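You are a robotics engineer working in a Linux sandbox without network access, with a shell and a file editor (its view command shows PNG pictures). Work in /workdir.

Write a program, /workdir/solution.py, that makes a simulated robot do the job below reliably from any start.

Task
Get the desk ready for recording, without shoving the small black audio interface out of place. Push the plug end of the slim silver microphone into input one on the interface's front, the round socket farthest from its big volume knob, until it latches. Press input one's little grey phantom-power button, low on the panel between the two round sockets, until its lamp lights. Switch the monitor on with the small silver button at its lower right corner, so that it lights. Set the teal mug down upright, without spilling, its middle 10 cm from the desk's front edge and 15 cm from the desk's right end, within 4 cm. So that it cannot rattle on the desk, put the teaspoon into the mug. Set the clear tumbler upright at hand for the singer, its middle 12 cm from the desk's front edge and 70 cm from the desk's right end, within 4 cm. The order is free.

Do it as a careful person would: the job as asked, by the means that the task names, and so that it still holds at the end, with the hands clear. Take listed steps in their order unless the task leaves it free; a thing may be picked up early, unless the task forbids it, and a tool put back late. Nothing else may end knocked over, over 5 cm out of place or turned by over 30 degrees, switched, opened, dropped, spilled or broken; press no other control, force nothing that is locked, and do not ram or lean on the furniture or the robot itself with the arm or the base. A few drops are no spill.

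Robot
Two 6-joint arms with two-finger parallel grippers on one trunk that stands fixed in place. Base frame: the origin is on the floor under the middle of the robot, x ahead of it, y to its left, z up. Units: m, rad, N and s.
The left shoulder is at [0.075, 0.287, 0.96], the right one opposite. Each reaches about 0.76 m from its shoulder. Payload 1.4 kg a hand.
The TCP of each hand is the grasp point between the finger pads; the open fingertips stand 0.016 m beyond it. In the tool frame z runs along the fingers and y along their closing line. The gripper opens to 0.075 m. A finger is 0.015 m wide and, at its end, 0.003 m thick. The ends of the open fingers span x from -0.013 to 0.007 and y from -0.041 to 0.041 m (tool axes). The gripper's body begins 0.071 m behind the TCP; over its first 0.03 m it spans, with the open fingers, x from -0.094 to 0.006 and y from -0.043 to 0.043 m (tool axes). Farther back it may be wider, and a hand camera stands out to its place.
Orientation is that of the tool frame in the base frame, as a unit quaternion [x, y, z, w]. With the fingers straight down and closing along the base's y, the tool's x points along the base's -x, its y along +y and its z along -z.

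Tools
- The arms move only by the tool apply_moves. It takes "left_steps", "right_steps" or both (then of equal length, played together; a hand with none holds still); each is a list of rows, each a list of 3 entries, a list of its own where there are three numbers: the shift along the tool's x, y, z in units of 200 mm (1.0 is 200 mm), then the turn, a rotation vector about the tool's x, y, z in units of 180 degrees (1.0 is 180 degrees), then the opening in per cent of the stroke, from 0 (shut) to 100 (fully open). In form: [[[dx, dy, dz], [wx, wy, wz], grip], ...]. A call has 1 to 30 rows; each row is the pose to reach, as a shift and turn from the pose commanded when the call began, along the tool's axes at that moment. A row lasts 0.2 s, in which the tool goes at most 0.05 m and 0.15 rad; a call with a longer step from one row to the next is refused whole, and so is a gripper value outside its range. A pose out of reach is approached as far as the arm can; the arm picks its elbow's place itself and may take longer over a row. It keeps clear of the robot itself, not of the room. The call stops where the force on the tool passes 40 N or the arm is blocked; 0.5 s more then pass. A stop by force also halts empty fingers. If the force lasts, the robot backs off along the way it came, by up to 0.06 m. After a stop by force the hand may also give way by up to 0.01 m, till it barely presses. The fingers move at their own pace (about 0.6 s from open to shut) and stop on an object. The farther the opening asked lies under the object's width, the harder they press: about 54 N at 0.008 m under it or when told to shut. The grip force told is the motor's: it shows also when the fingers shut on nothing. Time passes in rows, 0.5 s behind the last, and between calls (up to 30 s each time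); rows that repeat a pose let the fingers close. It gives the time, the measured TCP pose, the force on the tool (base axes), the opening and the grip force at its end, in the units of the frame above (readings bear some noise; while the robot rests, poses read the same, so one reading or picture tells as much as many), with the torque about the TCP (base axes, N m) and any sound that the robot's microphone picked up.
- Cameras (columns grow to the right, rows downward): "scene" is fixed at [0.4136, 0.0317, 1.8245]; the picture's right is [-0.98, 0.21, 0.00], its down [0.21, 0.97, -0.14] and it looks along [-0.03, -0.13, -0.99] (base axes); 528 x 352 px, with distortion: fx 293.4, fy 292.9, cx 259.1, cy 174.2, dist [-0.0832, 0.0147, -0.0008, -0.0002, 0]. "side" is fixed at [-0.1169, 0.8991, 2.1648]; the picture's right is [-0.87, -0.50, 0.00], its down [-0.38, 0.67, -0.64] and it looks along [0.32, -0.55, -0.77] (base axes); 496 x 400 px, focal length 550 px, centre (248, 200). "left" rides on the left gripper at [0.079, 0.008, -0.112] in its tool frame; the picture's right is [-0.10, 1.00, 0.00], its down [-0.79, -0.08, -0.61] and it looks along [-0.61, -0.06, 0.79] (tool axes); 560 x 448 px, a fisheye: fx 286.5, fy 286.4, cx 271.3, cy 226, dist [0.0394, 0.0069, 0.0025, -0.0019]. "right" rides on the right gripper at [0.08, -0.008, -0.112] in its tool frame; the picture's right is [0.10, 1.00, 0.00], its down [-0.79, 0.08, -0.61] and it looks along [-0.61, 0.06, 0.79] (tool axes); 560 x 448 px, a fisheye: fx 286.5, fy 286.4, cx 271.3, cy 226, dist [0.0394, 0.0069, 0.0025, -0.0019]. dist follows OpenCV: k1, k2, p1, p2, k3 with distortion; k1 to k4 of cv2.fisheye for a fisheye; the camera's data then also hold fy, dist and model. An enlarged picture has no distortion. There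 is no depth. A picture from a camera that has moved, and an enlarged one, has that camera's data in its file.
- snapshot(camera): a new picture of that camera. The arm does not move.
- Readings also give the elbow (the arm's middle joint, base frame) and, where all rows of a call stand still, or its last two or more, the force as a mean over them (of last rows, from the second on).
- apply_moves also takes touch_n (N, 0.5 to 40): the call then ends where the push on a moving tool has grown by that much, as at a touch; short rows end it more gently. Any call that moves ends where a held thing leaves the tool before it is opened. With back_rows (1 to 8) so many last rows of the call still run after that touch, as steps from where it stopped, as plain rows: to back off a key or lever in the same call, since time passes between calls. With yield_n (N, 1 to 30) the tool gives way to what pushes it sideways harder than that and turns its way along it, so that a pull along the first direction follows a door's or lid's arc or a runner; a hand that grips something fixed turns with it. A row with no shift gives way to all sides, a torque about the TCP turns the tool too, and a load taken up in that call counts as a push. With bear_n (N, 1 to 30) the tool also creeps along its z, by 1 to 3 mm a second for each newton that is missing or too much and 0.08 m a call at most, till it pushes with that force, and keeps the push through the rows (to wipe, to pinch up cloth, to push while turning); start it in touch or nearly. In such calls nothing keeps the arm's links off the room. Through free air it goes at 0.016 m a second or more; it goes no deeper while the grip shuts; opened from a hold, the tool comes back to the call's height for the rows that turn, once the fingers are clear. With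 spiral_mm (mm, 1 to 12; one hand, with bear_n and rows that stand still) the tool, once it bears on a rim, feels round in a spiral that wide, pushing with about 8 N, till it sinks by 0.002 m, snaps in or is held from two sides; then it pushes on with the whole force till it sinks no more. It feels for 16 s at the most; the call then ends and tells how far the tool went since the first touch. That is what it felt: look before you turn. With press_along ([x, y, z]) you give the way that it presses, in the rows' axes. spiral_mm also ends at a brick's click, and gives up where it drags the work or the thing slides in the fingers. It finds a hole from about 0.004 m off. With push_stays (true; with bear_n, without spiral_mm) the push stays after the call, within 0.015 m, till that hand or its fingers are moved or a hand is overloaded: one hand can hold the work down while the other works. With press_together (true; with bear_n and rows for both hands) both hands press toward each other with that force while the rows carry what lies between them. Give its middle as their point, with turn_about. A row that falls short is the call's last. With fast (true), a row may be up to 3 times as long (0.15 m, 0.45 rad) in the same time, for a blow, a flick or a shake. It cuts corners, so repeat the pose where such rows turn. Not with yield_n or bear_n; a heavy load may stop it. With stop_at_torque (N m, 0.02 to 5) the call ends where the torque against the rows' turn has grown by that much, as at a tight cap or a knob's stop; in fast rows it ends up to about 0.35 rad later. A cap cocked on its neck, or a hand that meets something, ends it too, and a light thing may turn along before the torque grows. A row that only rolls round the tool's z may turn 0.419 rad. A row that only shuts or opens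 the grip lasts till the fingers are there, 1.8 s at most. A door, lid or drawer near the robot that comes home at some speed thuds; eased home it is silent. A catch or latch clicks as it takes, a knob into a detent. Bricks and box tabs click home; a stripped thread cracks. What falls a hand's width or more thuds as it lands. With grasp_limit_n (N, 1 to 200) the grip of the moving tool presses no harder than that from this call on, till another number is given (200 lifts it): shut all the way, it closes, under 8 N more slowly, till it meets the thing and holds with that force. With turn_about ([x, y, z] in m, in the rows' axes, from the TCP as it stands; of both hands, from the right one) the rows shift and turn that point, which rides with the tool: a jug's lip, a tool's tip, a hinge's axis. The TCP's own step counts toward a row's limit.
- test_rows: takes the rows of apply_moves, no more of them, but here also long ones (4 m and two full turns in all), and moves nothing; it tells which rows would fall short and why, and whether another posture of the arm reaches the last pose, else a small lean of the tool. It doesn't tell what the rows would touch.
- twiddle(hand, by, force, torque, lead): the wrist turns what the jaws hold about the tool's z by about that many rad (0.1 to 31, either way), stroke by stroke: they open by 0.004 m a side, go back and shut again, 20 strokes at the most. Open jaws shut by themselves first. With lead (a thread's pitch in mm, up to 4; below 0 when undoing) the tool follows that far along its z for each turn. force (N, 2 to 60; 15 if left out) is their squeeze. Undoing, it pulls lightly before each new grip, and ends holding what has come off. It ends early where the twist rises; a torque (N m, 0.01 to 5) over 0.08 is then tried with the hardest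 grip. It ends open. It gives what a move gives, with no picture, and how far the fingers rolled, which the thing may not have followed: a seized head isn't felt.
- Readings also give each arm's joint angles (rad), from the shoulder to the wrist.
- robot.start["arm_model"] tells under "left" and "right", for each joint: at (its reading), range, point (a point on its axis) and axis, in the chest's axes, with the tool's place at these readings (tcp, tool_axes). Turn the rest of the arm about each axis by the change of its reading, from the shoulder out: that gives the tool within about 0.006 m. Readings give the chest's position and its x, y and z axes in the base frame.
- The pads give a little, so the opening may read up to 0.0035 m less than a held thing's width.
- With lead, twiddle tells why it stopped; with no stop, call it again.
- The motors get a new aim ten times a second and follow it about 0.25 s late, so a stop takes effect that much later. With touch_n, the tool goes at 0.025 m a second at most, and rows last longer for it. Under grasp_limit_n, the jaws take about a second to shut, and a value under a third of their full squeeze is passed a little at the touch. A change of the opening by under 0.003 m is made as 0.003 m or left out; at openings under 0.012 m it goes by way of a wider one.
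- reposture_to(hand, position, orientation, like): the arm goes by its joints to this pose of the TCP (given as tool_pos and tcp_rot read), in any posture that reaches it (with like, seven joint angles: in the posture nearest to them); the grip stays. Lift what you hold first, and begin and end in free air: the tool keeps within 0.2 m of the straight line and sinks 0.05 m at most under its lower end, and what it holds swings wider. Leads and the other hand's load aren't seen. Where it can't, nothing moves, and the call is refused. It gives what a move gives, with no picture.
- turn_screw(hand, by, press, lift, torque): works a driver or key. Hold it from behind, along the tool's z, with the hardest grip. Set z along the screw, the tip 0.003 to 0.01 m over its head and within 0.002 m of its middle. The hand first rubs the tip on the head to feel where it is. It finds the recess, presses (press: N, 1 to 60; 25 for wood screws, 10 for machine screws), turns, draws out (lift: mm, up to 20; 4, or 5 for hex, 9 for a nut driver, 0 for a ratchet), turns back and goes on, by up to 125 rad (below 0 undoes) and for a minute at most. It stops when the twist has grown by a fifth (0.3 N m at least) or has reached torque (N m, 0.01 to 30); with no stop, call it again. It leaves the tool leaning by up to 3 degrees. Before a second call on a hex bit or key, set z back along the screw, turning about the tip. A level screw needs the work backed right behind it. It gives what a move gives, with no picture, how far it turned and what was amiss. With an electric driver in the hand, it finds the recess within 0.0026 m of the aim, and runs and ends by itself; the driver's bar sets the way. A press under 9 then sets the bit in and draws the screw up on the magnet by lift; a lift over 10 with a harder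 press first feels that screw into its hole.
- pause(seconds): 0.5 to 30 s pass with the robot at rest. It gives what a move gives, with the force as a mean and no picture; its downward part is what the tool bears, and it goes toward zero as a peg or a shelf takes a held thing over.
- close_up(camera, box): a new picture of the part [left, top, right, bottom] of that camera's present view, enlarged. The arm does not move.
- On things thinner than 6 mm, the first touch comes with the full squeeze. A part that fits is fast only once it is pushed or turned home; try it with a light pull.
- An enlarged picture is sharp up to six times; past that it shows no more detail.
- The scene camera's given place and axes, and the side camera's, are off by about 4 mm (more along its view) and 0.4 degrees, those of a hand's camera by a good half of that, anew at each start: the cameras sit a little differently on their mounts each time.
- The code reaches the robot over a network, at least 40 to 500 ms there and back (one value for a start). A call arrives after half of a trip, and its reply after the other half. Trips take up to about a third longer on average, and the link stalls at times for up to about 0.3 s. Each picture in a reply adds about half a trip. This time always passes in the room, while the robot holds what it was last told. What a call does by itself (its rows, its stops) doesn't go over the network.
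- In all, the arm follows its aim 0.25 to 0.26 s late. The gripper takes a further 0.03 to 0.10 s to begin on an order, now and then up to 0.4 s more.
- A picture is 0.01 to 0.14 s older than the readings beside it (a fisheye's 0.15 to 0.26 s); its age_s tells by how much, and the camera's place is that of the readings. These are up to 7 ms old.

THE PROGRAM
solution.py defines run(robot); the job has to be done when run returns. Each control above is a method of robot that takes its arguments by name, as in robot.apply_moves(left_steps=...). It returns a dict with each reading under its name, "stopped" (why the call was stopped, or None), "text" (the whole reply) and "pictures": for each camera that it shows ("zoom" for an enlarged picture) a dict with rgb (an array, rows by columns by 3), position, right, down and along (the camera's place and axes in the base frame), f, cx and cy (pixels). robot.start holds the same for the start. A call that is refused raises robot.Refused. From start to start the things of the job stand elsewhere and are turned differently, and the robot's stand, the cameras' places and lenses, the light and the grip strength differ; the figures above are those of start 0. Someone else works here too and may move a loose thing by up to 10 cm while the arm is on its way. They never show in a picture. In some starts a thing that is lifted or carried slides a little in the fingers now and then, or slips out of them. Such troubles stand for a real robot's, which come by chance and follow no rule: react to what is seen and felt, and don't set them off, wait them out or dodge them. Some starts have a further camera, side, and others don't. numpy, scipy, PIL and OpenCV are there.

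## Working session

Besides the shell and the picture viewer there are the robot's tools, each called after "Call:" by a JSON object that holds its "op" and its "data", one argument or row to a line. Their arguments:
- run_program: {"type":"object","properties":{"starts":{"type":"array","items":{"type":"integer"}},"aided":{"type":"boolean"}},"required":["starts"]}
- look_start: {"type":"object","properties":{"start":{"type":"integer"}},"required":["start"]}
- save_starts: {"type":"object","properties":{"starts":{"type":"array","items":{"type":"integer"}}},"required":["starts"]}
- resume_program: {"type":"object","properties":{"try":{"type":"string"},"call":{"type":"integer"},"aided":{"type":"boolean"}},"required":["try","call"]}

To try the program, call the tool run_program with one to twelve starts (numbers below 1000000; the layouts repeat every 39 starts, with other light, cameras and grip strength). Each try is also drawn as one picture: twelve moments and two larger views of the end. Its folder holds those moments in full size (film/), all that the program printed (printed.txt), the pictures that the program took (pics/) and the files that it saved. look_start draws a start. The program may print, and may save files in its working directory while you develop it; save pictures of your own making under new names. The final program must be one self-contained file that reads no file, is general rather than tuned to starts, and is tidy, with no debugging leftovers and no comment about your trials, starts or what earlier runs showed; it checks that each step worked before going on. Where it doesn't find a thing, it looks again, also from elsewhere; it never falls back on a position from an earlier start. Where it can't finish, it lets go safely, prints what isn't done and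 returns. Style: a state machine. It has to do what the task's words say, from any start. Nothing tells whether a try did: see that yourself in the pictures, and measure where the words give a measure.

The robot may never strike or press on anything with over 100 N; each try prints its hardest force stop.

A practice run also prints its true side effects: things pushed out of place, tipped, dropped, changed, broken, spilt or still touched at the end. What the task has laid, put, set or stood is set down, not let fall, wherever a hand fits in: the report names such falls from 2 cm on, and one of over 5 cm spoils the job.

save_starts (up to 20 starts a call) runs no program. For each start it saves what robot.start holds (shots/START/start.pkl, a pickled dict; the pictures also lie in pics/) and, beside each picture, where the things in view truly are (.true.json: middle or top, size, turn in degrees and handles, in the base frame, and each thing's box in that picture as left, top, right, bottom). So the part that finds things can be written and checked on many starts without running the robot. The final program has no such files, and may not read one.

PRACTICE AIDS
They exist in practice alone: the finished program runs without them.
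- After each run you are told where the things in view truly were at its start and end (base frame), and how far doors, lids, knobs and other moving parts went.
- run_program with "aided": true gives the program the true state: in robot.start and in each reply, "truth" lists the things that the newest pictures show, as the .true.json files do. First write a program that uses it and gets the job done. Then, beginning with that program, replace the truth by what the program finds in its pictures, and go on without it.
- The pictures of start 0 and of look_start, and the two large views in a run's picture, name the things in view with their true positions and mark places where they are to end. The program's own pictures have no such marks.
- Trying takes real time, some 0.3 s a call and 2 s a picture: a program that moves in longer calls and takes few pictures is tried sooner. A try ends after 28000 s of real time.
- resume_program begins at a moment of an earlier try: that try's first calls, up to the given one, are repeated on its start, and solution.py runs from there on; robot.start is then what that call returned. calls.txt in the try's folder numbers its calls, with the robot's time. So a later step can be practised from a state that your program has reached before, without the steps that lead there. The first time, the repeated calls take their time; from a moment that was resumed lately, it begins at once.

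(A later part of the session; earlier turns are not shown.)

```bash
cd /workdir && cat src/65_plugging.py && cat src/55_spoon.py
```

```text
# ---------------------------------------------------------------- the microphone and the interface

MIC_OPENING, CLOSE_OPENING = 0.045, 0.032
PLUG_GRIP = Pose([0.022, 0, 0.009], tool_turn(0, 35 * DEGREE))     # the tool's pose in the lying microphone's axes
BEST_ROLL, ROLL_PLAY = 0.2, 0.33                                   # of its slot; else the fingers hide the panel
RIM, ENTERED, SEATED = -0.0025, -0.0045, -0.0122                   # gaps of the plug's end on its way home
AIMS = np.array([(-0.5, 0), (0, 0.2), (-1, 0), (-0.5, 0.6), (-0.5, -0.6), (-1.6, 0)]) / 1000        # up, left
LID_FORCE = 13.0
MOST_SINK = 0.068                                                  # of the command under the hand on the lid


def bear_on_lid(arm, panel, force=LID_FORCE):
    """Press down, and a little to the left. Where the robot stops the arm, it presses anew and more lightly."""
    way, joints = -EZ - 0.05 * panel.R[:, 0], arm.joints
    sink = (arm.chain.forward(joints).p - arm.chain.forward(joints + arm.chain.give(joints, way, arm.pose(TIP))).p)[2]
    for share in (1.0, 0.78, 0.6):
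        with suppress(Setback):
            note("bear", share * min(force, MOST_SINK / sink), bearing(arm.pose.R[:, 2]) / DEGREE)
            arm.lean(share * min(force, MOST_SINK / sink) * way, arm.pose(TIP))
            return
    raise Setback("the hand cannot bear on the interface's lid")


def steady_interface(rig, desk):
    """Press on the lid with the right hand, so that the interface cannot slide.

    The hand comes from as far to the side as the arm reaches, which leaves the other hand most room.
    """
    arm, panel = rig.right, desk.panel()
    spot = panel([0.072, 0.0215, -0.035])
    turns = (tool_turn(*np.radians([yaw, 70 - 0.3 * yaw, 38])) for yaw in range(80, 35, -5))
    poses = (Pose(spot - R @ TIP, R) for R in turns)
    pose = next((pose for pose in poses if arm.reaches(pose.shifted([0.008, 0.008, 0.045]), pose)), None)
    if pose is None:
        raise NoWay("the interface is out of reach")
    arm.opening = 0.0
    arm.travel(pose.shifted(0.045 * EZ))
    arm.glide(pose.shifted(0.03 * EZ), speed=0.03, rest=2)
    arm.touch_down(0.056, 0.004)
    note("touch", (arm.pose(TIP) - spot) * 1e3)
    for force in (3, LID_FORCE):
        bear_on_lid(arm, panel, force)
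    note("hold", (arm.pose(TIP) - spot) * 1e3, tr("box"))
    if arm.pose(TIP)[2] < spot[2] - 0.025:
        raise Setback("the fingers are not on the interface's lid")


def can_grip_microphone(desk, arm, mic, tool):
    hand = mic @ tool
    return (desk.hand_room(hand, MIC_OPENING, (MIC,)) > 0.008
            and arm.reaches(*(hand.shifted(rise * EZ) for rise in (0, 0.03, 0.065))))


def ready_to_plug(desk, arm, mic):
    """Whether the arm can take the microphone from this pose straight to the socket."""
    before = plug_pose(desk.panel(), 0.03)
    way = [mic.shifted(0.015 * EZ).toward(Pose(before.p, turn(EZ * bearing(before.R[:, 0]))), share)
           for share in np.linspace(0, 1, 10)]
    return (abs(wrap(bearing(mic.R[:, 0]) - bearing(before.R[:, 0]))) < 0.8
            and can_grip_microphone(desk, arm, mic, PLUG_GRIP) and arm.reaches(*(pose @ PLUG_GRIP for pose in way))
            and all(desk.room(MIC, pose) > 0.006 and desk.hand_room(pose @ PLUG_GRIP, 0.02, (MIC,)) > 0.006 for pose in way))


def plan_shifting(rig, desk):
    """An arm, a grip and a way that lay the microphone where it is ready to be plugged in; or None."""
    mic = desk.place(MIC)
    spots = [desk.corner @ Pose([x, y, MIC.level], np.eye(3))
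             for x in np.arange(0.085, 0.15, 0.01) for y in np.arange(0.56, 0.72, 0.02)]
    spots = [spot for spot in sorted(spots, key=lambda spot: flat_distance(spot.p, mic.p))
             if desk.room(MIC, spot) > 0.015 and ready_to_plug(desk, rig.left, spot.shifted(-0.01 * EX))]
    for arm, pitch, along, yaw in product((rig.left, rig.right), (10, 0, 20, 32), (0.02, 0.035, 0.0), (0.0, np.pi)):
        tool = Pose([along, 0, 0.0105], tool_turn(yaw, pitch * DEGREE))
        if can_grip_microphone(desk, arm, mic.shifted(-0.006 * EX), tool):
            for spot in spots:
                way = can_grip_microphone(desk, arm, spot, tool) and low_way(desk, arm, MIC, tool.inverse(), mic, spot)
                if way:
                    return arm, tool, spot, way
    return None


def leant(tool, lean):
    """A grip swung about the microphone's axis, and shallower, so that the lower finger clears the desk."""
    return rolled(lean) @ tool.shifted(0.008 * abs(lean) * EZ)


def reach_for_microphone(rig, desk, arm, tool):
    """Bring the open hand just over it. Gives its pose as seen from there; its roll is noted."""
    arm.opening = MIC_OPENING
    arm.travel((desk.places[MIC] @ tool).shifted(0.065 * EZ))
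    seen = look_from_hand(rig, desk, arm, MIC)
    desk.mic_roll = roll_of(seen)
    note("mic", (seen.p - desk.places[MIC].p) * 1e3, np.degrees(turn_of(seen.R)))
    return seen


def pick_microphone(rig, arm, seen, tool):
    """Grip it and lift it a little. Gives the hand's pose at the grip, and the microphone's in the tool's axes."""
    arm.step_to((Pose(seen.p, turn(EZ * bearing(seen.R[:, 0]))) @ tool).shifted(0.025 * EZ))
    seen = look_at(rig, arm.side, MIC, seen, 0.012)
    goal = Pose(seen.p, turn(EZ * bearing(seen.R[:, 0]))) @ tool
    arm.opening = CLOSE_OPENING
    for rise in (0.012, 0.0):
        arm.step_to(goal.shifted(rise * EZ))
    note("grip", goal.inverse()(arm.pose.p) * 1e3, np.degrees(turn_of(seen.R)))
    hand = arm.pose
    arm.grip(0.0, grasp_limit_n=200)
    arm.glide(arm.aim.shifted(0.022 * EZ), speed=0.05, rest=1)
    return hand, hand.inverse() @ seen


def shift_microphone(rig, desk, plan):
    """Lay it on the planned spot; the hand leans one way to take it and the other to lay it, to roll its slot up."""
    arm, tool, spot, way = plan
    seen = reach_for_microphone(rig, desk, arm, tool)
    lean = float(np.clip(wrap(desk.mic_roll - BEST_ROLL) / 2, -0.28, 0.28))
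    hand, grip = pick_microphone(rig, arm, seen, leant(tool, lean))
    try:
        look_in_hand(rig, arm, MIC, grip)
        end = spot.shifted(desk.offset) @ leant(tool, -lean)
        arm.follow([*(pose.shifted(desk.offset) for pose in way), end.shifted(0.02 * EZ)], speed=0.08, rest=1)
        hand, desk.places[MIC], desk.mic_roll = end, spot, desk.mic_roll - 2 * lean
    finally:
        if arm.holds:
            lay_down(arm, hand, CLOSE_OPENING)


def slot_is_up(desk):
    return abs(desk.mic_roll - BEST_ROLL) < ROLL_PLAY


def plug_pose(panel, gap, aside=(0.0, 0.0)):
    """The microphone's pose with its plug's end so far before socket one, and its slot toward the latch."""
    return panel @ Pose([-aside[1], aside[0], gap], np.c_[EY, -EX, EZ]) @ MIC.END.inverse()


class Plugging:
    """Guides the held microphone into socket one; both are seen in the same pictures."""

    def __init__(self, rig, arm, panel, grip):
        self.rig, self.arm, self.panel, self.grip = rig, arm, panel, grip

    @property
    def plug(self):
        return self.arm.pose @ self.grip @ MIC.END

    @property
    def out(self):
        return self.panel.R[:, 2]

    def hand(self, gap, aside=(0.0, 0.0)):
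        return plug_pose(self.panel, gap, aside) @ self.grip.inverse()

    @property
    def gap(self):
        """Between the plug's end and the panel."""
        return self.panel.inverse()(self.plug.p)[2]

    def measure(self, reach=15, spread=0.07, play=0.03):
        """Look anew at the panel and the microphone. Gives the gap."""
        points = np.vstack([self.panel([[0.095, 0, 0], [-0.02, 0.02, 0]]), self.plug([0, 0, 0.11])])
        picture = self.rig.close_up(self.arm.side, points, reach / 1200)
        self.panel = PANEL.find(picture, self.panel, reach, spread, play)
        pose, share = MIC.held(picture, self.arm.pose @ self.grip)
        if share < MIC.least_held_share:
            raise Setback("the microphone has slipped in the hand")
        self.grip = self.arm.pose.inverse() @ pose
        note("plug", self.panel.inverse()(self.plug.p) * 1e3, np.degrees(turn_of(plug_pose(self.panel, 0).R.T @ pose.R)).round(0), share, tr("box"))
        return self.gap

    def approach(self):
        self.arm.follow([self.hand(0.032, (0.006, 0.022))], speed=0.08, rest=2)
        self.measure(30, 0.15, 0.15)
        self.arm.step_to(self.hand(0.02))
        self.measure()
        self.arm.line_up(self.hand(0.004), -self.out, self.grip(MIC.END.p), 0.002)
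        self.measure()

    def enter(self):
        """Run up to places around the socket's middle until the plug sinks in under a light push."""
        drift = np.zeros(3)
        for aside in np.tile(AIMS, (3, 1)):
            goal = self.hand(RIM - 0.0005, aside)
            self.arm.run_up(goal.shifted(-drift))
            miss = self.arm.miss(goal, self.grip(MIC.END.p), self.out)
            drift += 0.4 * miss
            note("  aim", aside * 1e3, self.panel.inverse()(self.plug.p) * 1e3)
            if np.linalg.norm(miss) < 0.0015:
                self.arm.lean(-3 * self.out, self.plug.p)
                if self.measure(20, 0.1, 0.08) < ENTERED:
                    return
                self.arm.draw_back(self.hand(0.004))
        raise Setback("the plug does not find the socket")

    def push(self, force):
        """Push along the socket's axis, turning the microphone into line about its plug's end."""
        if not self.rig.right.pressing:
            bear_on_lid(self.rig.right, self.panel)
        lined_up = Pose(self.plug.p, (plug_pose(self.panel, 0) @ MIC.END).R) @ (self.grip @ MIC.END).inverse()
        self.arm.lean(-force * self.out, self.plug.p, lined_up)

    def latch(self):
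        """Push harder and harder till it snaps home, unless the interface gives way.

        A jolt that stops the arms only ends that push.
        """
        start = self.panel.p
        for force in (4, 5, 6, 7, 8, 9, 10, 12):
            with suppress(Setback):
                self.push(force)
            note("push", force)
            if "snap" in self.rig.heard or not SEATED < self.measure(20, 0.1, 0.08) < ENTERED:
                break
            note("slid", (start - self.panel.p) @ self.out * 1e3)
            if (start - self.panel.p) @ self.out > 0.014:
                break
        self.arm.relax()
        if "snap" not in self.rig.heard:
            self.push(-3)
            home = self.measure() < SEATED
            self.arm.relax()
            if not home:
                raise Setback("the plug has not latched")

    def back_out(self):
        if self.arm.pressing:
            self.arm.relax()
        if self.gap < 0.01:
            self.arm.draw_back(self.arm.pose.shifted((0.025 - self.gap) * self.out), speed=0.03)


def plug_microphone(rig, desk):
    arm = rig.left
    seen = reach_for_microphone(rig, desk, arm, PLUG_GRIP)
    if not slot_is_up(desk):
        raise Setback("the microphone has rolled")
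    hand, grip = pick_microphone(rig, arm, seen, PLUG_GRIP)
    plugging, rig.heard = Plugging(rig, arm, desk.panel(), grip), ""
    try:
        plugging.grip = look_in_hand(rig, arm, MIC, grip)
        plugging.approach()
        plugging.enter()
        plugging.latch()
    except Setback:
        if "snap" not in rig.heard:
            if arm.holds:
                plugging.back_out()
                arm.follow([hand.shifted(0.02 * EZ)], speed=0.08, rest=1)
                lay_down(arm, hand, CLOSE_OPENING)
            raise
    desk.places[MIC] = plug_pose(desk.panel(), SEATED)
    arm.grip(CLOSE_OPENING)
    arm.glide(arm.aim.shifted(0.035 * EZ + 0.005 * plugging.out), speed=0.05, rest=1)
    note("pic", rig.close_up(arm.side, plugging.panel([0.03, 0, 0.02]), 0.07), tr("mic"), tr("box"))


# ---------------------------------------------------------------- the teaspoon, pinched across its handle

SPOON_SLOPE = 66 * DEGREE


def handle_grip(along, yaw, pitch, lean):
    """The tool's pose in the spoon's axes, with the fingers' ends on the desk astride the handle."""
    R = turn(EX * lean * DEGREE) @ tool_turn(yaw, pitch * DEGREE)
    tool = Pose(SPOON.spine(along) - R @ TIP, R)
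    return tool.shifted(R[:, 2] * -(tool(hand_shape(PINCH_OPENING))[:, 2].min() + SPOON.level) / R[2, 2])


def can_pinch(desk, arm, spoon, tool):
    pose = spoon @ tool
    ends = pose([[x, y, TIP[2]] for x in (-0.005, 0.005) for y in (-0.016, 0.016)])
    return (desk.margin(ends) > 0.012 and desk.hand_room(pose, PINCH_OPENING, (SPOON,)) > 0.012
            and arm.reaches(pose, pose.shifted(0.035 * EZ), pose.shifted(0.07 * EZ)))


def dipping_grip(desk, arm, spoon):
    """A grip near the handle's end, with the bowl on the camera's side, so that it can be hung into the mug."""
    for pitch, along in product((-15, -8, 0, 6), (-0.038, -0.031)):
        tool = handle_grip(along, np.pi, pitch, 0)
        if can_pinch(desk, arm, spoon, tool):
            return tool
    return None


def dipped(mug, away, rise=0.0):
    """The spoon's pose with its bowl on the mug's bottom, or so far over it, and its handle sloping up and away.

    Its way down is slanted, so that the bowl passes the rim in the middle.
    """
    R = turn(EZ * (away + np.pi)) @ turn(EY * SPOON_SLOPE)
    tip = mug.p + (0.16 * rise - 0.015) * heading(away) + (rise - MUG.depth) * EZ
    return Pose(tip - R @ SPOON.spine(0.07), R)


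def plan_dipping(rig, desk):
    """An arm, its grip, the way the handle is to point and a pose from which the mug can be seen; or None."""
    arm, mug = rig.right, desk.place(MUG)
    tool = dipping_grip(desk, arm, desk.place(SPOON))
    for swing in np.radians([0, 15, -15, 30, -30, 45, -45, 60, -60]) if tool else ():
        away = arm.outward(mug.p) + swing
        hand = dipped(mug, away) @ tool
        column = [(dipped(mug, away, rise) @ tool).shifted(-spare * heading(away))
                  for rise in (0, 0.05, 0.11) for spare in (0, 0.008)]
        if arm.reaches(*column) and desk.hand_room(hand, PINCH_OPENING, (MUG, SPOON)) > 0.01:
            for side in (0.06, -0.06):
                lookout = Pose(mug.p + 0.09 * EZ + side * hand.R[:, 1], tool_turn(away, 12 * DEGREE))
                if arm.reaches(lookout):
                    return arm, tool, away, lookout
    return None


def plan_turning(rig, desk):
    """An arm, a grip at the spoon's middle and a pose from which the spoon can be dipped; or None."""
    spoon = desk.place(SPOON)
    tilts = sorted(product((0, -12, 12, 24, 36), (0, -9, 9, -18, 18)), key=lambda tilt: abs(tilt[0]) + 2.5 * abs(tilt[1]))
    tools = [handle_grip(along, yaw, *tilt) for tilt, along, yaw in product(tilts, (-0.012, 0.004, -0.028), (0.0, np.pi))]
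    grips = [(arm, tool) for arm in (rig.right, rig.left) for tool in tools if can_pinch(desk, arm, spoon, tool)]

    def awkwardness(spot):
        return (flat_distance(spot.p, spoon.p) + 0.03 * spoon.gap(spot)[1]
                + 0.1 * max(abs(wrap(bearing(-spot.R[:, 0]) - rig.right.outward(spot.p))) - 1.0, 0))

    def suitable(spot):
        """Still good for dipping when the spoon ends a little off it."""
        return (desk.margin(spot(SPOON.posts[:, :3])) > 0.025 and desk.room(SPOON, spot) > 0.035
                and all(dipping_grip(desk, rig.right, spot.nudged(np.r_[-0.008, 0, 0, 0, 0, a])) for a in (-0.15, 0.15)))

    spots = [desk.corner @ Pose([x, y, SPOON.level], turn(EZ * yaw)) for x in (0.06, 0.09, 0.12, 0.15)
             for y in np.arange(0.10, 0.56, 0.05) for yaw in np.radians(np.arange(0, 360, 20))]
    spots = list(islice(filter(suitable, sorted(spots, key=awkwardness)), 30 if grips else 0))
    for (arm, tool), spot in product(grips, spots):
        if can_pinch(desk, arm, spot, tool):
            return arm, tool, spot
    return None


def pick_spoon(rig, desk, arm, tool):
    """Pinch the spoon and lift it a little. Gives the hand's pose at the pinch."""
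    known = desk.places[SPOON]
    arm.opening = STROKE
    arm.travel((known @ tool).shifted(0.07 * EZ))
    seen = look_from_hand(rig, desk, arm, SPOON)
    arm.step_to((upright(seen, SPOON) @ tool).shifted((seen.p[2] - known.p[2] + 0.035) * EZ), speed=0.08)
    seen = look_at(rig, arm.side, SPOON, seen, 0.012)
    level, pinched = upright(seen, SPOON), SPOON.spine(tool(TIP)[0])
    hand = level.shifted(seen(pinched) - level(pinched)) @ tool
    arm.opening = PINCH_OPENING
    arm.step_to(hand.shifted(0.016 * EZ))
    arm.step_to(hand.shifted(0.008 * EZ))
    arm.touch_down(0.024)
    note("touch", (arm.pose.p - hand.p) @ level.R * 1e3, (seen.p - known.p) * 1e3)
    arm.lean(-0.5 * EZ, arm.pose(TIP))
    arm.grip(0.0, grasp_limit_n=45)
    hand, arm.pressing = arm.pose, False
    arm.glide(arm.aim.shifted(0.022 * EZ), speed=0.04, rest=1)
    return hand


def turn_spoon(rig, desk, plan):
    arm, tool, spot = plan
    hand = pick_spoon(rig, desk, arm, tool)
    try:
        grip = look_in_hand(rig, arm, SPOON, tool.inverse())
        way = low_way(desk, arm, SPOON, tool.inverse(), desk.places[SPOON], spot)
        if way:
            arm.follow(way, speed=0.1, rest=1)
        else:
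            arm.travel((spot @ tool).shifted(0.03 * EZ), grip(SPOON.posts[:, :3]), speed=0.12)
        hand, desk.places[SPOON] = spot @ tool, spot
    finally:
        if arm.holds:
            lay_down(arm, hand, 0.018)


def dip_spoon(rig, desk, plan):
    arm, tool, away, lookout = plan
    pinch, grip = pick_spoon(rig, desk, arm, tool), tool.inverse()
    try:
        grip = look_in_hand(rig, arm, SPOON, grip)
        arm.travel(lookout, grip(SPOON.posts[:, :3]), speed=0.15)
        mug = look_twice(arm, lambda: look_at(rig, arm.side, MUG, desk.places[MUG]))
        arm.travel(dipped(mug, away, 0.11) @ grip.inverse(), grip(SPOON.posts[:, :3]), speed=0.12)
        grip = look_in_hand(rig, arm, SPOON, grip)
        for rise, speed in ((0.095, 0.05), (0.06, 0.05), (0.02, 0.05), (0.0, 0.02)):
            arm.step_to(dipped(mug, away, rise) @ grip.inverse(), speed)
        note("dip", (arm.pose.p - (dipped(mug, away) @ grip.inverse()).p) * 1e3, (mug.p - desk.places[MUG].p) * 1e3, tr("spoon"))
        if not MUG.wall_is_bare(rig.snapshot(arm.side), mug):
            raise Setback("the teaspoon has missed the mug")
    except Setback:
        if arm.holds:
            arm.travel(pinch.shifted(0.04 * EZ), grip(SPOON.posts[:, :3]), speed=0.12)
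            lay_down(arm, pinch, 0.018)
        raise
    arm.grip(0.022)
    arm.glide(arm.aim.shifted(0.04 * EZ - 0.02 * arm.aim.R[:, 2]), speed=0.05)


def look_into_mug(rig, desk):
    """Whether the spoon stands in the mug; its place is noted or forgotten."""
    arm, mug = rig.right, desk.place(MUG)
    desk.places.pop(SPOON, None)
    for swing in (0.0, 0.8, -0.8):
        with suppress(Setback):
            look_down_on(arm, mug.p + 0.10 * EZ, swing)
            picture = rig.close_up(arm.side, mug.p, 0.085)
            away = MUG.spoon_lean(picture, MUG.find(picture, mug, 0.035, 1))
            note("in mug", away, tr("spoon"))
            if away is not None:
                desk.places[SPOON] = dipped(mug, away)
                return True
    return False
```

```bash
cd /workdir && cat src/36_things.py && cat src/50_carrying.py
```

```text
def greyness(flat):
    """1 where a patch is as colourless as steel, 0 where it is as warm as its wood."""
    warmth = tints(flat)[..., 1]
    return np.clip((0.85 - warmth / max(np.percentile(warmth, 70), 0.3)) / 0.4, 0, 1)


def tealness(rgb):
    red, green, blue = np.moveaxis(rgb.astype(np.float32), -1, 0)
    return np.clip(4 * (np.minimum(np.minimum(green, 1.1 * blue), 2 * green - blue) - red) / (green + red + 20), 0, 1)


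def level_pose(x, y, height, yaw=0.0):
    return Pose([x, y, DESK_HEIGHT + height], turn(EZ * yaw))


class Thing:
    """A thing that rests on the desk, found by its plan and then by its edges.

    Subclasses give name, level (of the origin over the desk), radius (mm), yaws, cue, plan and edges.
    """

    grain, least_match, least_share, least_held_share = 0.7, 0.3, 0.55, 0.4
    rolls = (0.0,)                                # how it may lie turned about its x axis
    held_play = (0.005, 0.003, 0.005, 0.1, 0.1, 0.05)

    def kernel(self, yaw):
        """Weights that add up to 1 on the plan and to -1 on a band around it."""
        def turned(x, y):
            return self.plan(x * np.cos(yaw) + y * np.sin(yaw), y * np.cos(yaw) - x * np.sin(yaw))
        inside = drawn(self.radius + 10, self.radius + 10, turned, self.grain)
        band = np.clip(3 * cv2.GaussianBlur(inside, (0, 0), 3.5 * self.grain), 0, 1) * (inside < 0.15)
        return inside / inside.sum() - band / band.sum()

    def roughly(self, picture, area, slack, strictness=1.0):
        """Scores and poses of the best matches within an area (a pose and half sizes), best first."""
        middle, half = area
        margin, trials = self.radius + 10, []
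        for rise in (-0.014, 0.0, 0.014) if slack else (0.0,):
            plane = Pose([*middle.p[:2], DESK_HEIGHT + self.level + rise], middle.R)
            flat, seen = flattened(picture, plane, *(1000 * np.array(half) + margin), self.grain)
            cue = (np.atleast_3d(self.cue(flat)) * seen[..., None]).astype(np.float32)
            for yaw in self.yaws:
                scores = cv2.matchTemplate(cue, self.kernel(yaw), cv2.TM_CCORR)
                _, score, _, place = cv2.minMaxLoc(scores)
                offset = (place - (np.array(scores.shape[::-1]) - 1) / 2) * [1, -1] / self.grain / 1000
                trials.append((score, plane @ Pose([*offset, 0], turn(EZ * yaw))))
        best = sorted(trials, key=lambda trial: -trial[0])[:3]
        return [(score, pose) for score, pose in best if score > strictness * self.least_match]

    def exactly(self, picture, guess, slack):
        """The pose and its share of edges; slack is 0 for a camera whose place is well known, else 1."""
        play = [0.01, 0.01, 0.0005 + 0.01 * slack, 0.005 + 0.04 * slack, 0.005 + 0.04 * slack, 0.1]
        return max((trace(picture, guess @ rolled(roll), self.edges, play, [0.006, 0.003, 0.0015, 0.001])
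                    for roll in self.rolls), key=lambda fit: fit[1])

    def find(self, picture, guess, reach, slack):
        """Its pose, which is at most so far from the guess."""
        area = Pose(guess.p, np.eye(3)), (reach, reach)
        starts = [guess] + [pose for _, pose in self.roughly(picture, area, slack, 0.5)]
        pose, share = max((self.exactly(picture, start, slack) for start in starts), key=lambda fit: fit[1])
        note("find", self.name, slack, share)
        if share < self.least_share:
            raise OutOfSight(self.name)
        return self.finished(picture, pose)

    def finished(self, picture, pose):
        return pose

    def held(self, picture, guess):
        """The pose and its share of edges, when a hand holds it about as guessed."""
        return trace(picture, guess, self.edges, self.held_play, [0.007, 0.004, 0.002, 0.001])

    def outline(self, lengths, widths, heights, change):
        """Both long sides of a thing that lies along x."""
        return [(np.c_[lengths, side * widths, heights], side * EY, change) for side in (-1, 1)]


class Mug(Thing):
    """The origin is the middle of the rim; x points to the handle."""

    name, level, radius, yaws = "the mug", 0.095, 40, (0.0,)
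    least_match, middle = 0.5, (0.008, 0, 0)
    wall, depth, weight, pinch = 0.0375, 0.089, 5.0, 0.018
    posts = np.array([[0, 0, 0, 0.040], [0.058, 0, -0.008, 0.018]])

    @staticmethod
    def cue(flat):
        """Which way edges run, whichever side of them is the brighter, wherever teal is near."""
        layers = cv2.GaussianBlur(tints(flat), (0, 0), 0.7)
        right, up = np.gradient(layers, axis=1), -np.gradient(layers, axis=0)
        ways = np.stack([(right ** 2 - up ** 2).sum(2), 2 * (right * up).sum(2)], -1)
        teal = cv2.dilate(cv2.blur(tealness(flat), (7, 7)), np.ones((101, 101), np.uint8))
        return ways * (np.clip(teal / 0.25, 0, 1) / ((right ** 2 + up ** 2).sum(2) + 0.003))[..., None]

    def kernel(self, yaw):
        ring = drawn(50, 50, lambda x, y: np.abs(np.hypot(x, y) - 38) < 1.5, self.grain)
        angle = 2 * np.arctan2(*lattice(50, 50, self.grain)[::-1])
        return (np.stack([np.cos(angle), np.sin(angle)], -1) * (ring / ring.sum())[..., None]).astype(np.float32)

    def edges(self, eye):
        heights = np.linspace(-0.085, -0.008, 20)
        lining, out = arc(0.0383, 0, 2 * np.pi, 90)
        sides = flanks(eye, heights, 0.0398 + 0.016 * heights) if np.hypot(*eye[:2]) > 0.1 else ()
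        return [(lining, -out, PALER)] + [(*flank, WARMER) for flank in sides]

    def finished(self, picture, pose):
        """Turn the pose to the handle: the side that sticks out teal, or else one that the body hides."""
        loop = np.array([[r, 0, z] for r, z in ((50, -15), (60, -19), (68, -30), (70, -45), (66, -60), (55, -72))])
        yaws = np.radians(np.arange(0, 360, 4))
        pixels = picture.pixel(pose(np.array([loop @ turn(EZ * yaw).T for yaw in yaws]) / 1000))
        ring = arc(0.041, 0, 2 * np.pi, 40)[0]
        body = np.zeros(picture.rgb.shape[:2], np.float32)
        hull = cv2.convexHull(picture.pixel(pose(np.r_[ring, ring - self.level * EZ])).clip(-5e3, 5e3).astype(np.int32))
        cv2.fillConvexPoly(body, hull, 1.0)
        hidden = (picture.sample(pixels, body) > 0.5) | ~picture.holds(pixels)
        scores = np.where(hidden, 0.2, np.minimum(tealness(picture.sample(pixels)), 0.5)).mean(1)
        scores = sum(np.roll(scores, k) for k in (-2, -1, 0, 1, 2))
        return pose @ Pose(np.zeros(3), turn(EZ * yaws[np.argmax(scores)]))

    @staticmethod
    def wall_is_bare(picture, pose):
        """Whether nothing shows in front of the side that faces the camera."""
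        near = bearing(picture.pose.p - pose.p)
        wall = pose.p + arc(0.04, near - 0.55, near + 0.55, 12)[0] - np.linspace(0.015, 0.04, 6)[:, None, None] * EZ
        note("wall", np.mean(tealness(picture.sample(picture.pixel(wall))) > 0.15))
        return np.mean(tealness(picture.sample(picture.pixel(wall))) > 0.15) > 0.85

    @staticmethod
    def spoon_lean(picture, pose):
        """The way that a spoon's handle leans on the rim, seen as a stripe across lining and rim; or None."""
        ways, skews, slopes = np.meshgrid(*map(np.radians, (range(0, 360, 3), range(-24, 25, 8), range(52, 73, 5))))
        ways, skews, slopes = ways.ravel(), skews.ravel(), slopes.ravel()
        rests = pose.p + 0.034 * np.c_[np.cos(ways), np.sin(ways), 0 * ways]
        along = np.c_[np.cos(ways + skews) * np.cos(slopes), np.sin(ways + skews) * np.cos(slopes), np.sin(slopes)]
        lines = rests[:, None] + along[:, None] * np.linspace(-0.032, 0.026, 16)[:, None]
        across = np.cross(along, unit(picture.pose.p - rests))
        end_on = np.linalg.norm(across, axis=1) < 0.55
        layers = cv2.GaussianBlur(tints(picture.rgb), (0, 0), 1.0)
        left, *middles, right = (picture.sample(picture.pixel(lines + side * unit(across)[:, None]), layers)
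                                 for side in (-0.0065, -0.0016, 0, 0.0016, 0.0065))
        stripes = np.max([np.minimum(*(np.linalg.norm(middle - side, axis=2) for side in (left, right)))
                          for middle in middles], 0) - 0.5 * np.linalg.norm(left - right, axis=2)
        steel = tealness(picture.sample(picture.pixel(lines))) < 0.3
        scores = (np.clip(stripes / 0.3, 0, 1) * steel).mean(1) * ~end_on
        note("lean", scores.max(), np.degrees([ways[scores.argmax()], skews[scores.argmax()], slopes[scores.argmax()]]))
        return ways[scores.argmax()] if scores.max() > 0.66 else None


class Tumbler(Thing):
    """The origin is the middle of the rim, which shows as a dark ring."""

    name, level, radius, yaws = "the tumbler", 0.092, 40, (0.0,)
    wall, weight, pinch, middle = 0.038, 2.5, 0.024, (0, 0, 0)
    posts = np.array([[0, 0, 0, 0.040]])

    @staticmethod
    def cue(flat):
        return np.clip(cv2.morphologyEx(tints(flat)[..., 0], cv2.MORPH_BLACKHAT, np.ones((7, 7), np.uint8)) / 0.3, 0, 1)

    @staticmethod
    def plan(x, y):
        return np.abs(np.hypot(x, y) - 38) < 1.6

    def edges(self, eye):
        ring, out = arc(1.0, 0, 2 * np.pi, 60)
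        return [(ring * 0.0399, out, BRIGHTER), (ring * 0.0373, -out, BRIGHTER)]


class Spoon(Thing):
    """The origin is its middle, 7 mm over the desk; x points to the bowl."""

    name, level, radius, yaws = "the teaspoon", 0.007, 72, np.radians(np.arange(0, 360, 4))
    LENGTHS = (-70, -68, -64, -55, -45, -30, 0, 15, 22, 26, 32, 40, 47, 55, 62, 67, 70)
    WIDTHS = (1, 3.6, 4.5, 4.6, 4.4, 4, 2.8, 2.2, 2.2, 7.5, 11.8, 14, 14.3, 13.2, 10.5, 6.5, 1)
    HEIGHTS = (-5, -5, -5.5, -5.8, -4.7, -2.5, 3.2, 5.5, 5, 4.5, 4, 3.5, 3, 2.5, 2, 1.7, 1.5)
    least_held_share, rolls = 0.2, (0.0, -0.33, 0.33)
    held_play = (0.005, 0.002, 0.001, 0.1, 0.1, 0.05)              # between the fingers' ends it cannot sink
    posts = np.array([[x, 0, 0.007, 0.006 if x < 0.03 else 0.014] for x in np.linspace(-0.065, 0.057, 11)])
    cue = staticmethod(greyness)

    def plan(self, x, y):
        return np.abs(y) < np.interp(x, self.LENGTHS, self.WIDTHS, left=0, right=0)

    def spine(self, lengths):
        """Points of its middle line at so many metres from the origin."""
        lengths = np.asarray(lengths, float)
        return np.stack([lengths, 0 * lengths, np.interp(1000 * lengths, self.LENGTHS, self.HEIGHTS) / 1000], -1)

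    def edges(self, eye, first=-0.069):
        edges = []
        for lengths in (np.arange(first, 0.02, 0.003), np.arange(0.025, 0.0695, 0.0015)):
            widths = np.interp(1000 * lengths, self.LENGTHS, self.WIDTHS) / 1000
            edges += self.outline(lengths, widths, self.spine(lengths)[:, 2], WARMER)
        return edges


class Microphone(Thing):
    """The origin is the middle of its axis; x points to the plug's end and z to the latch slot."""

    name, level, radius, yaws = "the microphone", 0.010, 82, np.radians(np.arange(0, 360, 4))
    END = Pose([0.08, 0, 0], np.c_[EZ, EY, -EX])          # the plug's end: x to the slot, z along the body
    posts = np.array([[x, 0, 0.011, 0.011] for x in np.linspace(-0.07, 0.07, 9)])
    cue = staticmethod(greyness)

    @staticmethod
    def plan(x, y):
        return np.abs(y) < np.interp(x, (-80, -38, -8, 67, 68, 80), (7, 6.6, 10, 10, 8, 8), left=0, right=0)

    def edges(self, eye):
        edges, eye = [], self.END.inverse()(eye)
        for first, last in ((0.014, 0.031), (0.046, 0.086), (0.090, 0.116), (0.120, 0.145)):
            heights = np.arange(first, last, 0.002)
            radii = np.interp(heights, [0.088, 0.118], [0.010, 0.0066])
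            edges += [(line, out, ANY) for line, out in flanks(eye, heights, radii)]
        ring = arc(0.010, bearing(eye) - 1.0, bearing(eye) + 1.0, 16)[0]
        edges += [(ring + 0.032 * EZ, -EZ, BRIGHTER), (ring + 0.044 * EZ, EZ, BRIGHTER)]
        for side in (-1, 1):
            long, short = np.linspace(0.018, 0.024, 8), np.linspace(-0.002, 0.002, 5)
            edges.append((np.outer(long, EZ) + [0.01, side * 0.003, 0], side * EY, BRIGHTER))
            edges.append((np.outer(short, EY) + [0.01, 0, 0.021 + side * 0.005], side * EZ, BRIGHTER))
        return [(self.END(line), way @ self.END.R.T, change) for line, way, change in edges]

    def marked(self, picture, pose):
        """How much darker the black band and the slot show than the steel around them."""
        near = bearing(self.END.inverse()(pose.inverse()(picture.pose.p)))
        ring = arc(0.010, near - 0.5, near + 0.5, 7)[0]
        heights = np.array([0.0335, 0.038, 0.0425, 0.0275, 0.0305, 0.0455, 0.050, 0.054])
        shades = tints(picture.sample(picture.pixel((pose @ self.END)(ring + heights[:, None, None] * EZ))))[..., 0]
        return float(shades[3:].mean() - shades[:3].mean())

    def traced(self, picture, guess, play, reaches):
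        """The best tracing from several places along its axis, among them where the black band fits best."""
        slid = [guess @ Pose([x, 0, 0], np.eye(3)) for x in np.arange(-2, 2.01, 0.1) * play[0]]
        starts = guess, slid[6], max(slid, key=lambda start: self.marked(picture, start))
        return max((trace(picture, start, self.edges, play, reaches) for start in starts), key=lambda fit: fit[1])

    def slot(self, picture, pose, least_contrast):
        """How far the slot shows rolled from where a pose has it; None if it does not show."""
        near = bearing(self.END.inverse()(pose.inverse()(picture.pose.p)))
        ring = arc(0.010, near - 1.35, near + 1.35, 55)[0]
        heights = np.array([0.0195, 0.0225, 0.0285, 0.0305])
        shades = tints(picture.sample(picture.pixel((pose @ self.END)(ring + heights[:, None, None] * EZ))))[..., 0]
        darker = np.convolve(shades[2:].mean(0) - shades[:2].mean(0), np.ones(11) / 11, "same")
        return -bearing(ring[darker.argmax()]) if darker.max() > least_contrast else None

    def finished(self, picture, pose):
        """Rolled as its slot shows; a slot that does not show lies underneath."""
        roll = self.slot(picture, pose, 0.2)
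        return pose @ rolled(np.pi - roll_of(pose) if roll is None else roll)

    def held(self, picture, guess):
        play, reaches = [0.006, 0.002, 0.004, 0.04, 0.05, 0.02], [0.005, 0.003, 0.0015, 0.001, 0.001]
        pose, share = self.traced(picture, guess, play, reaches)
        roll = self.slot(picture, pose, 0.45) or 0.0
        return self.traced(picture, pose @ rolled(roll), play, reaches) if abs(roll) > 0.1 else (pose, share)

    def exactly(self, picture, guess, slack):
        play = [0.01, 0.01, 0.0005 + 0.01 * slack, 0.2, 0.005 + 0.04 * slack, 0.1]
        pose, share = self.traced(picture, guess, play, [0.004, 0.002, 0.001, 0.001])
        return pose, share * (self.marked(picture, pose) > 0.35)


class Interface(Thing):
    """The origin is the middle of its black lid; x points away from the robot."""

    name, level, radius, yaws = "the interface", 0.050, 130, np.radians(np.arange(-45, 46, 1.5))
    grain, least_match = 0.4, 0.6
    SOCKET = Pose([-0.0645, 0.0895, -0.0215], np.c_[-EY, EZ, -EX])
    posts = np.array([[x, y, 0.018, 0.033] for x in (-0.048, 0, 0.038) for y in np.linspace(-0.082, 0.082, 6)])

    @staticmethod
    def cue(flat):
        return greyness(flat) * np.clip(2 - 5 * flat.mean(2) / np.percentile(flat.mean(2), 70) / 2, 0, 1)

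    @staticmethod
    def plan(x, y):
        return block(x, y, 135, 215)

    def find(self, picture, guess, reach, slack):
        for _, pose in self.roughly(picture, (Pose(guess.p, np.eye(3)), (reach, reach)), slack):
            return pose
        raise OutOfSight(self.name)


MUG, TUMBLER, SPOON, MIC, INTERFACE = Mug(), Tumbler(), Spoon(), Microphone(), Interface()


def mosaic(pictures, plane, half_width, half_height, grain):
    """Log colours that the pictures show on a plane; NaN where none shows it."""
    whole = np.full((*lattice(half_width, half_height, grain)[0].shape, 3), np.nan, np.float32)
    for picture in pictures:
        flat, seen = flattened(picture, plane, half_width, half_height, grain)
        whole[seen] = np.log(flat[seen] + 5.0)
    return whole


def strongest_step(profile, inner, outer):
    """Where a profile rises most, comparing so many values after and before; and by how much."""
    rises = np.convolve(np.nan_to_num(profile), np.r_[np.ones(inner) / inner, -np.ones(outer) / outer], "valid")
    known = np.convolve(np.isnan(profile), np.ones(inner + outer), "valid") == 0
    return np.argmax(rises * known) + outer - 0.5, np.max(rises * known)


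def desk_corner(pictures, inside):
    """The desk's front right corner, with x into the desk; inside is a point of its bare front part."""
    grain, half_width, half_height, bevel = 0.5, 620, 330, 0.017
    trials = []
    for yaw in np.radians(np.arange(-10, 10.1, 1.0)):
        plane = level_pose(*inside[:2], 0.0, yaw) @ Pose(np.zeros(3), np.c_[EY, -EX, EZ])
        red, green, blue = np.moveaxis(mosaic(pictures, plane, half_width, half_height, grain), -1, 0)
        hues = np.stack([3 * (green - 0.6 * red - 0.4 * blue), 0.5 * (red - blue)], -1)
        row, col = np.array(red.shape) // 2
        wood = np.nanmedian(hues[row - 20:row + 20, col - 120:col + 120], (0, 1))
        likeness = np.nan_to_num(np.exp(-np.sum(((hues - wood) / [0.12, 0.09]) ** 2, -1)))
        front, sharpness = strongest_step(likeness[:row + 10, col - 150:col + 200].mean(1), 5, 5)
        trials.append((sharpness, yaw, front, plane, hues[..., 0]))
    sharpness, yaw, front, plane, olive = max(trials, key=lambda trial: trial[0])
    strip = olive[int(front) + 5:int(front) + 105, :col - 50]
    profile = np.where(np.isnan(strip).mean(0) < 0.5, np.median(np.nan_to_num(strip, nan=-1), 0), np.nan)
    end, contrast = strongest_step(profile, 8, 8)
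    if sharpness < 0.25 or contrast < 0.08:
        raise Setback("the desk's edges are not in sight")
    return Pose(plane([(end - col) / grain / 1000, (row - front) / grain / 1000 + bevel, 0]), turn(EZ * yaw))


# ---------------------------------------------------------------- carrying

PINCH_OPENING = 0.026


def look_in_hand(rig, arm, thing, grip):
    """Where a held thing sits in the tool's axes; grip is where it sat before."""
    if not arm.holds:
        raise Setback(f"{thing.name} is not in the hand")
    if thing is SPOON and arm.width < 0.003:
        return grip                               # it has rolled on edge, and shows no outline
    guess = arm.pose @ grip
    picture = rig.close_up(arm.side, guess(thing.posts[:, :3]), 0.012 + thing.posts[:, 3].max())
    pose, share = thing.held(picture, guess)
    note("held", thing, share, guess.inverse()(pose.p) * 1e3, np.degrees(turn_of(guess.R.T @ pose.R)).round(0), arm.width)
    if share < thing.least_held_share:
        raise Setback(f"{thing.name} has slipped in the hand")
    return arm.pose.inverse() @ pose


def low_way(desk, arm, thing, grip, start, end, without=()):
    """The lowest straight way for the hand that takes a held thing from one pose to another, or None."""
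    count = int(max(start.gap(end)[0] / 0.02, start.gap(end)[1] / 0.1)) + 2
    for height in (0.015, 0.035, 0.06, 0.09, 0.12):
        poses = [start.toward(end, share).shifted(height * EZ) for share in np.linspace(0, 1, count)]
        hands = [pose @ grip.inverse() for pose in poses]
        if all(desk.room(thing, pose, without) > 0.008 and desk.hand_room(hand, 0.02, (thing, *without)) > 0.008
               for pose, hand in zip(poses, hands)) and arm.reaches(*hands):
            return hands
    return None


def lay_down(arm, pose, opening):
    """Lower the hand onto a pose until it feels the desk, let the thing come to rest between the fingers, and rise."""
    arm.step_to(pose.shifted(0.012 * EZ))
    arm.touch_down(0.036)
    arm.relax()
    arm.grip(max(arm.width + 0.005, 0.012))
    arm.grip(opening)
    arm.glide(arm.aim.shifted(0.04 * EZ), speed=0.05)


def let_go(arm):
    """Lower whatever the hand still holds till it rests on something, and open."""
    with suppress(Setback):
        arm.glide(arm.aim.shifted(-0.012 * EZ), speed=0.03, rest=1)
        arm.touch_down(0.25, 0.005)
        arm.relax()
    arm.grip(arm.width + 0.02)
    arm.glide(arm.aim.shifted(0.04 * EZ), speed=0.05)


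# ---------------------------------------------------------------- the mug and the tumbler, pinched by their walls

def off_handle(vessel, tool):
    """Whether a grip, given in the vessel's axes, keeps clear of its handle."""
    return vessel is not MUG or abs(bearing(tool(TIP))) > 50 * DEGREE


def rim_grips(desk, arm, vessel):
    """Tool poses in the vessel's axes that pinch its wall, the handiest first."""
    pose = desk.place(vessel)
    natural, options = arm.outward(pose.p) - bearing(pose.R[:, 0]), []
    for swing in np.arange(-75, 76, 15):
        for pitch in (22, 10, 34, 0, 45):
            for side in (-1, 1):
                R = tool_turn(natural + swing * DEGREE, pitch * DEGREE)
                tool = Pose(side * vessel.wall * R[:, 1] - vessel.pinch * EZ - R @ TIP, R)
                room = desk.hand_room(pose @ tool, PINCH_OPENING, (vessel,))
                if room > 0.005 and all(off_handle(vessel, Pose(0 * EZ, turn(EZ * a)) @ tool) for a in (-0.3, 0.3)):
                    options.append((abs(swing) + 1.5 * abs(pitch - 22) + 3000 * max(0.025 - room, 0), tool))
    return [tool for _, tool in sorted(options, key=lambda option: option[0])]


def plan_move(rig, desk, vessel, spot):
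    """An arm and a grip that take a vessel's middle to a spot, and the pose that it ends in; or None."""
    start = desk.place(vessel)
    riders = (SPOON,) if vessel is MUG and desk.spoon_in_mug() else ()
    for arm in sorted(rig.arms.values(), key=lambda arm: flat_distance(arm.chain.base, spot)):
        for tool in rim_grips(desk, arm, vessel):
            if not arm.reaches(*((start @ tool).shifted(rise * EZ) for rise in (0, 0.04, 0.09))):
                continue
            for spin in (0.0, -0.4, 0.4, -0.8, 0.8):
                R = turn(EZ * spin) @ start.R
                end = Pose(spot - R @ vessel.middle, R)
                if (desk.room(vessel, end, riders) > 0.005 and arm.reaches(end @ tool, (end @ tool).shifted(0.05 * EZ))
                        and desk.hand_room(end @ tool, PINCH_OPENING, (vessel, *riders)) > 0.008):
                    way = low_way(desk, arm, vessel, tool.inverse(), start, end, riders)
                    if way:
                        return arm, tool, end, way
    return None


def pinch_vessel(rig, desk, arm, vessel, tool):
    """Close the fingers on its wall. Gives how far from its known place the hand has found it."""
    known = desk.places[vessel]
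    arm.opening = STROKE
    arm.travel((known @ tool).shifted(0.09 * EZ))
    seen = look_from_hand(rig, desk, arm, vessel)
    if not off_handle(vessel, seen.inverse() @ Pose(seen.p, known.R) @ tool):
        raise Setback(f"{vessel.name} has been turned")
    arm.opening = PINCH_OPENING
    arm.step_to(Pose(seen.p, known.R) @ tool.shifted(0.045 * EZ), speed=0.08)
    seen = Pose(look_at(rig, arm.side, vessel, seen, 0.012).p, known.R)
    arm.step_to(seen @ tool.shifted((vessel.pinch + 0.008) * EZ))
    arm.step_to(seen @ tool, speed=0.03)
    note("pinch", (seen @ tool).inverse()(arm.pose.p) * 1e3, (seen.p - known.p) * 1e3)
    if arm.pose.p[2] > (seen @ tool).p[2] + 0.008:
        raise Setback(f"the fingers do not get astride the wall of {vessel.name}")
    arm.poise()
    arm.grip(0.0, grasp_limit_n=45)
    return seen.p - known.p


def stand_vessel(arm, vessel, grip, start):
    """Set it down under the hand, as upright and as low as it stood at the start, and let go."""
    here = arm.pose @ grip
    down = Pose([*here.p[:2], start.p[2]], turn(EZ * (bearing(here.R[:, 0]) - bearing(start.R[:, 0]))) @ start.R)
    hand = down @ grip.inverse()
    arm.follow([hand.shifted(0.004 * EZ)], speed=0.025)
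    arm.lean(np.zeros(3), down.p, hand.shifted(-0.003 * EZ), speed=0.02)
    note("down", (arm.pose.p - hand.p) * 1e3)
    arm.grip(PINCH_OPENING)
    arm.glide(arm.aim.shifted((vessel.pinch + 0.025) * EZ), speed=0.05)


def move_vessel(rig, desk, vessel, plan):
    arm, tool, end, way = plan
    known = desk.places[vessel]
    offset = pinch_vessel(rig, desk, arm, vessel, tool)
    grip = tool.inverse()
    start = arm.pose @ grip
    try:
        grip = look_in_hand(rig, arm, vessel, grip)
        start = arm.pose @ grip
        # Most of the offset is the error of the camera and the arm, which holds at the other end too.
        shifts = np.linspace(offset, 0.75 * desk.offset + offset[2] * EZ, len(way))
        way = [hand.shifted(shift) for hand, shift in zip(way, shifts)]
        arm.lean(vessel.weight * EZ, start.p - 0.05 * EZ, speed=0.03)
        for _ in range(2):
            arm.step_to(way[0], speed=0.03)
        arm.follow(way, speed=0.07, spin=0.25, rest=1)
        desk.places[vessel] = end
        if vessel is MUG and desk.spoon_in_mug():
            desk.places[SPOON] = end @ known.inverse() @ desk.places[SPOON]
        grip = look_in_hand(rig, arm, vessel, grip)
    finally:
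        arm.pressing = arm.holds
        if arm.holds:
            stand_vessel(arm, vessel, grip, start)


def plan_making_room(rig, desk, possible):
    """A vessel, and a plan to move it, after which possible(desk) would be true; or None."""
    steps = sorted(product((0.0, 0.05, 0.1), (0.0, -0.05, 0.05, -0.1, 0.1)), key=lambda step: np.hypot(*step))
    for (ahead, aside), vessel in product(steps, GOALS):
        if vessel in desk.places:
            spot = desk.goal(vessel) + desk.corner.R @ [ahead, aside, 0]
            plan = desk.margin(spot) > 0.06 and plan_move(rig, desk, vessel, spot)
            if plan and possible(desk.imagined(vessel, plan[2])):
                return vessel, plan
    return None
```

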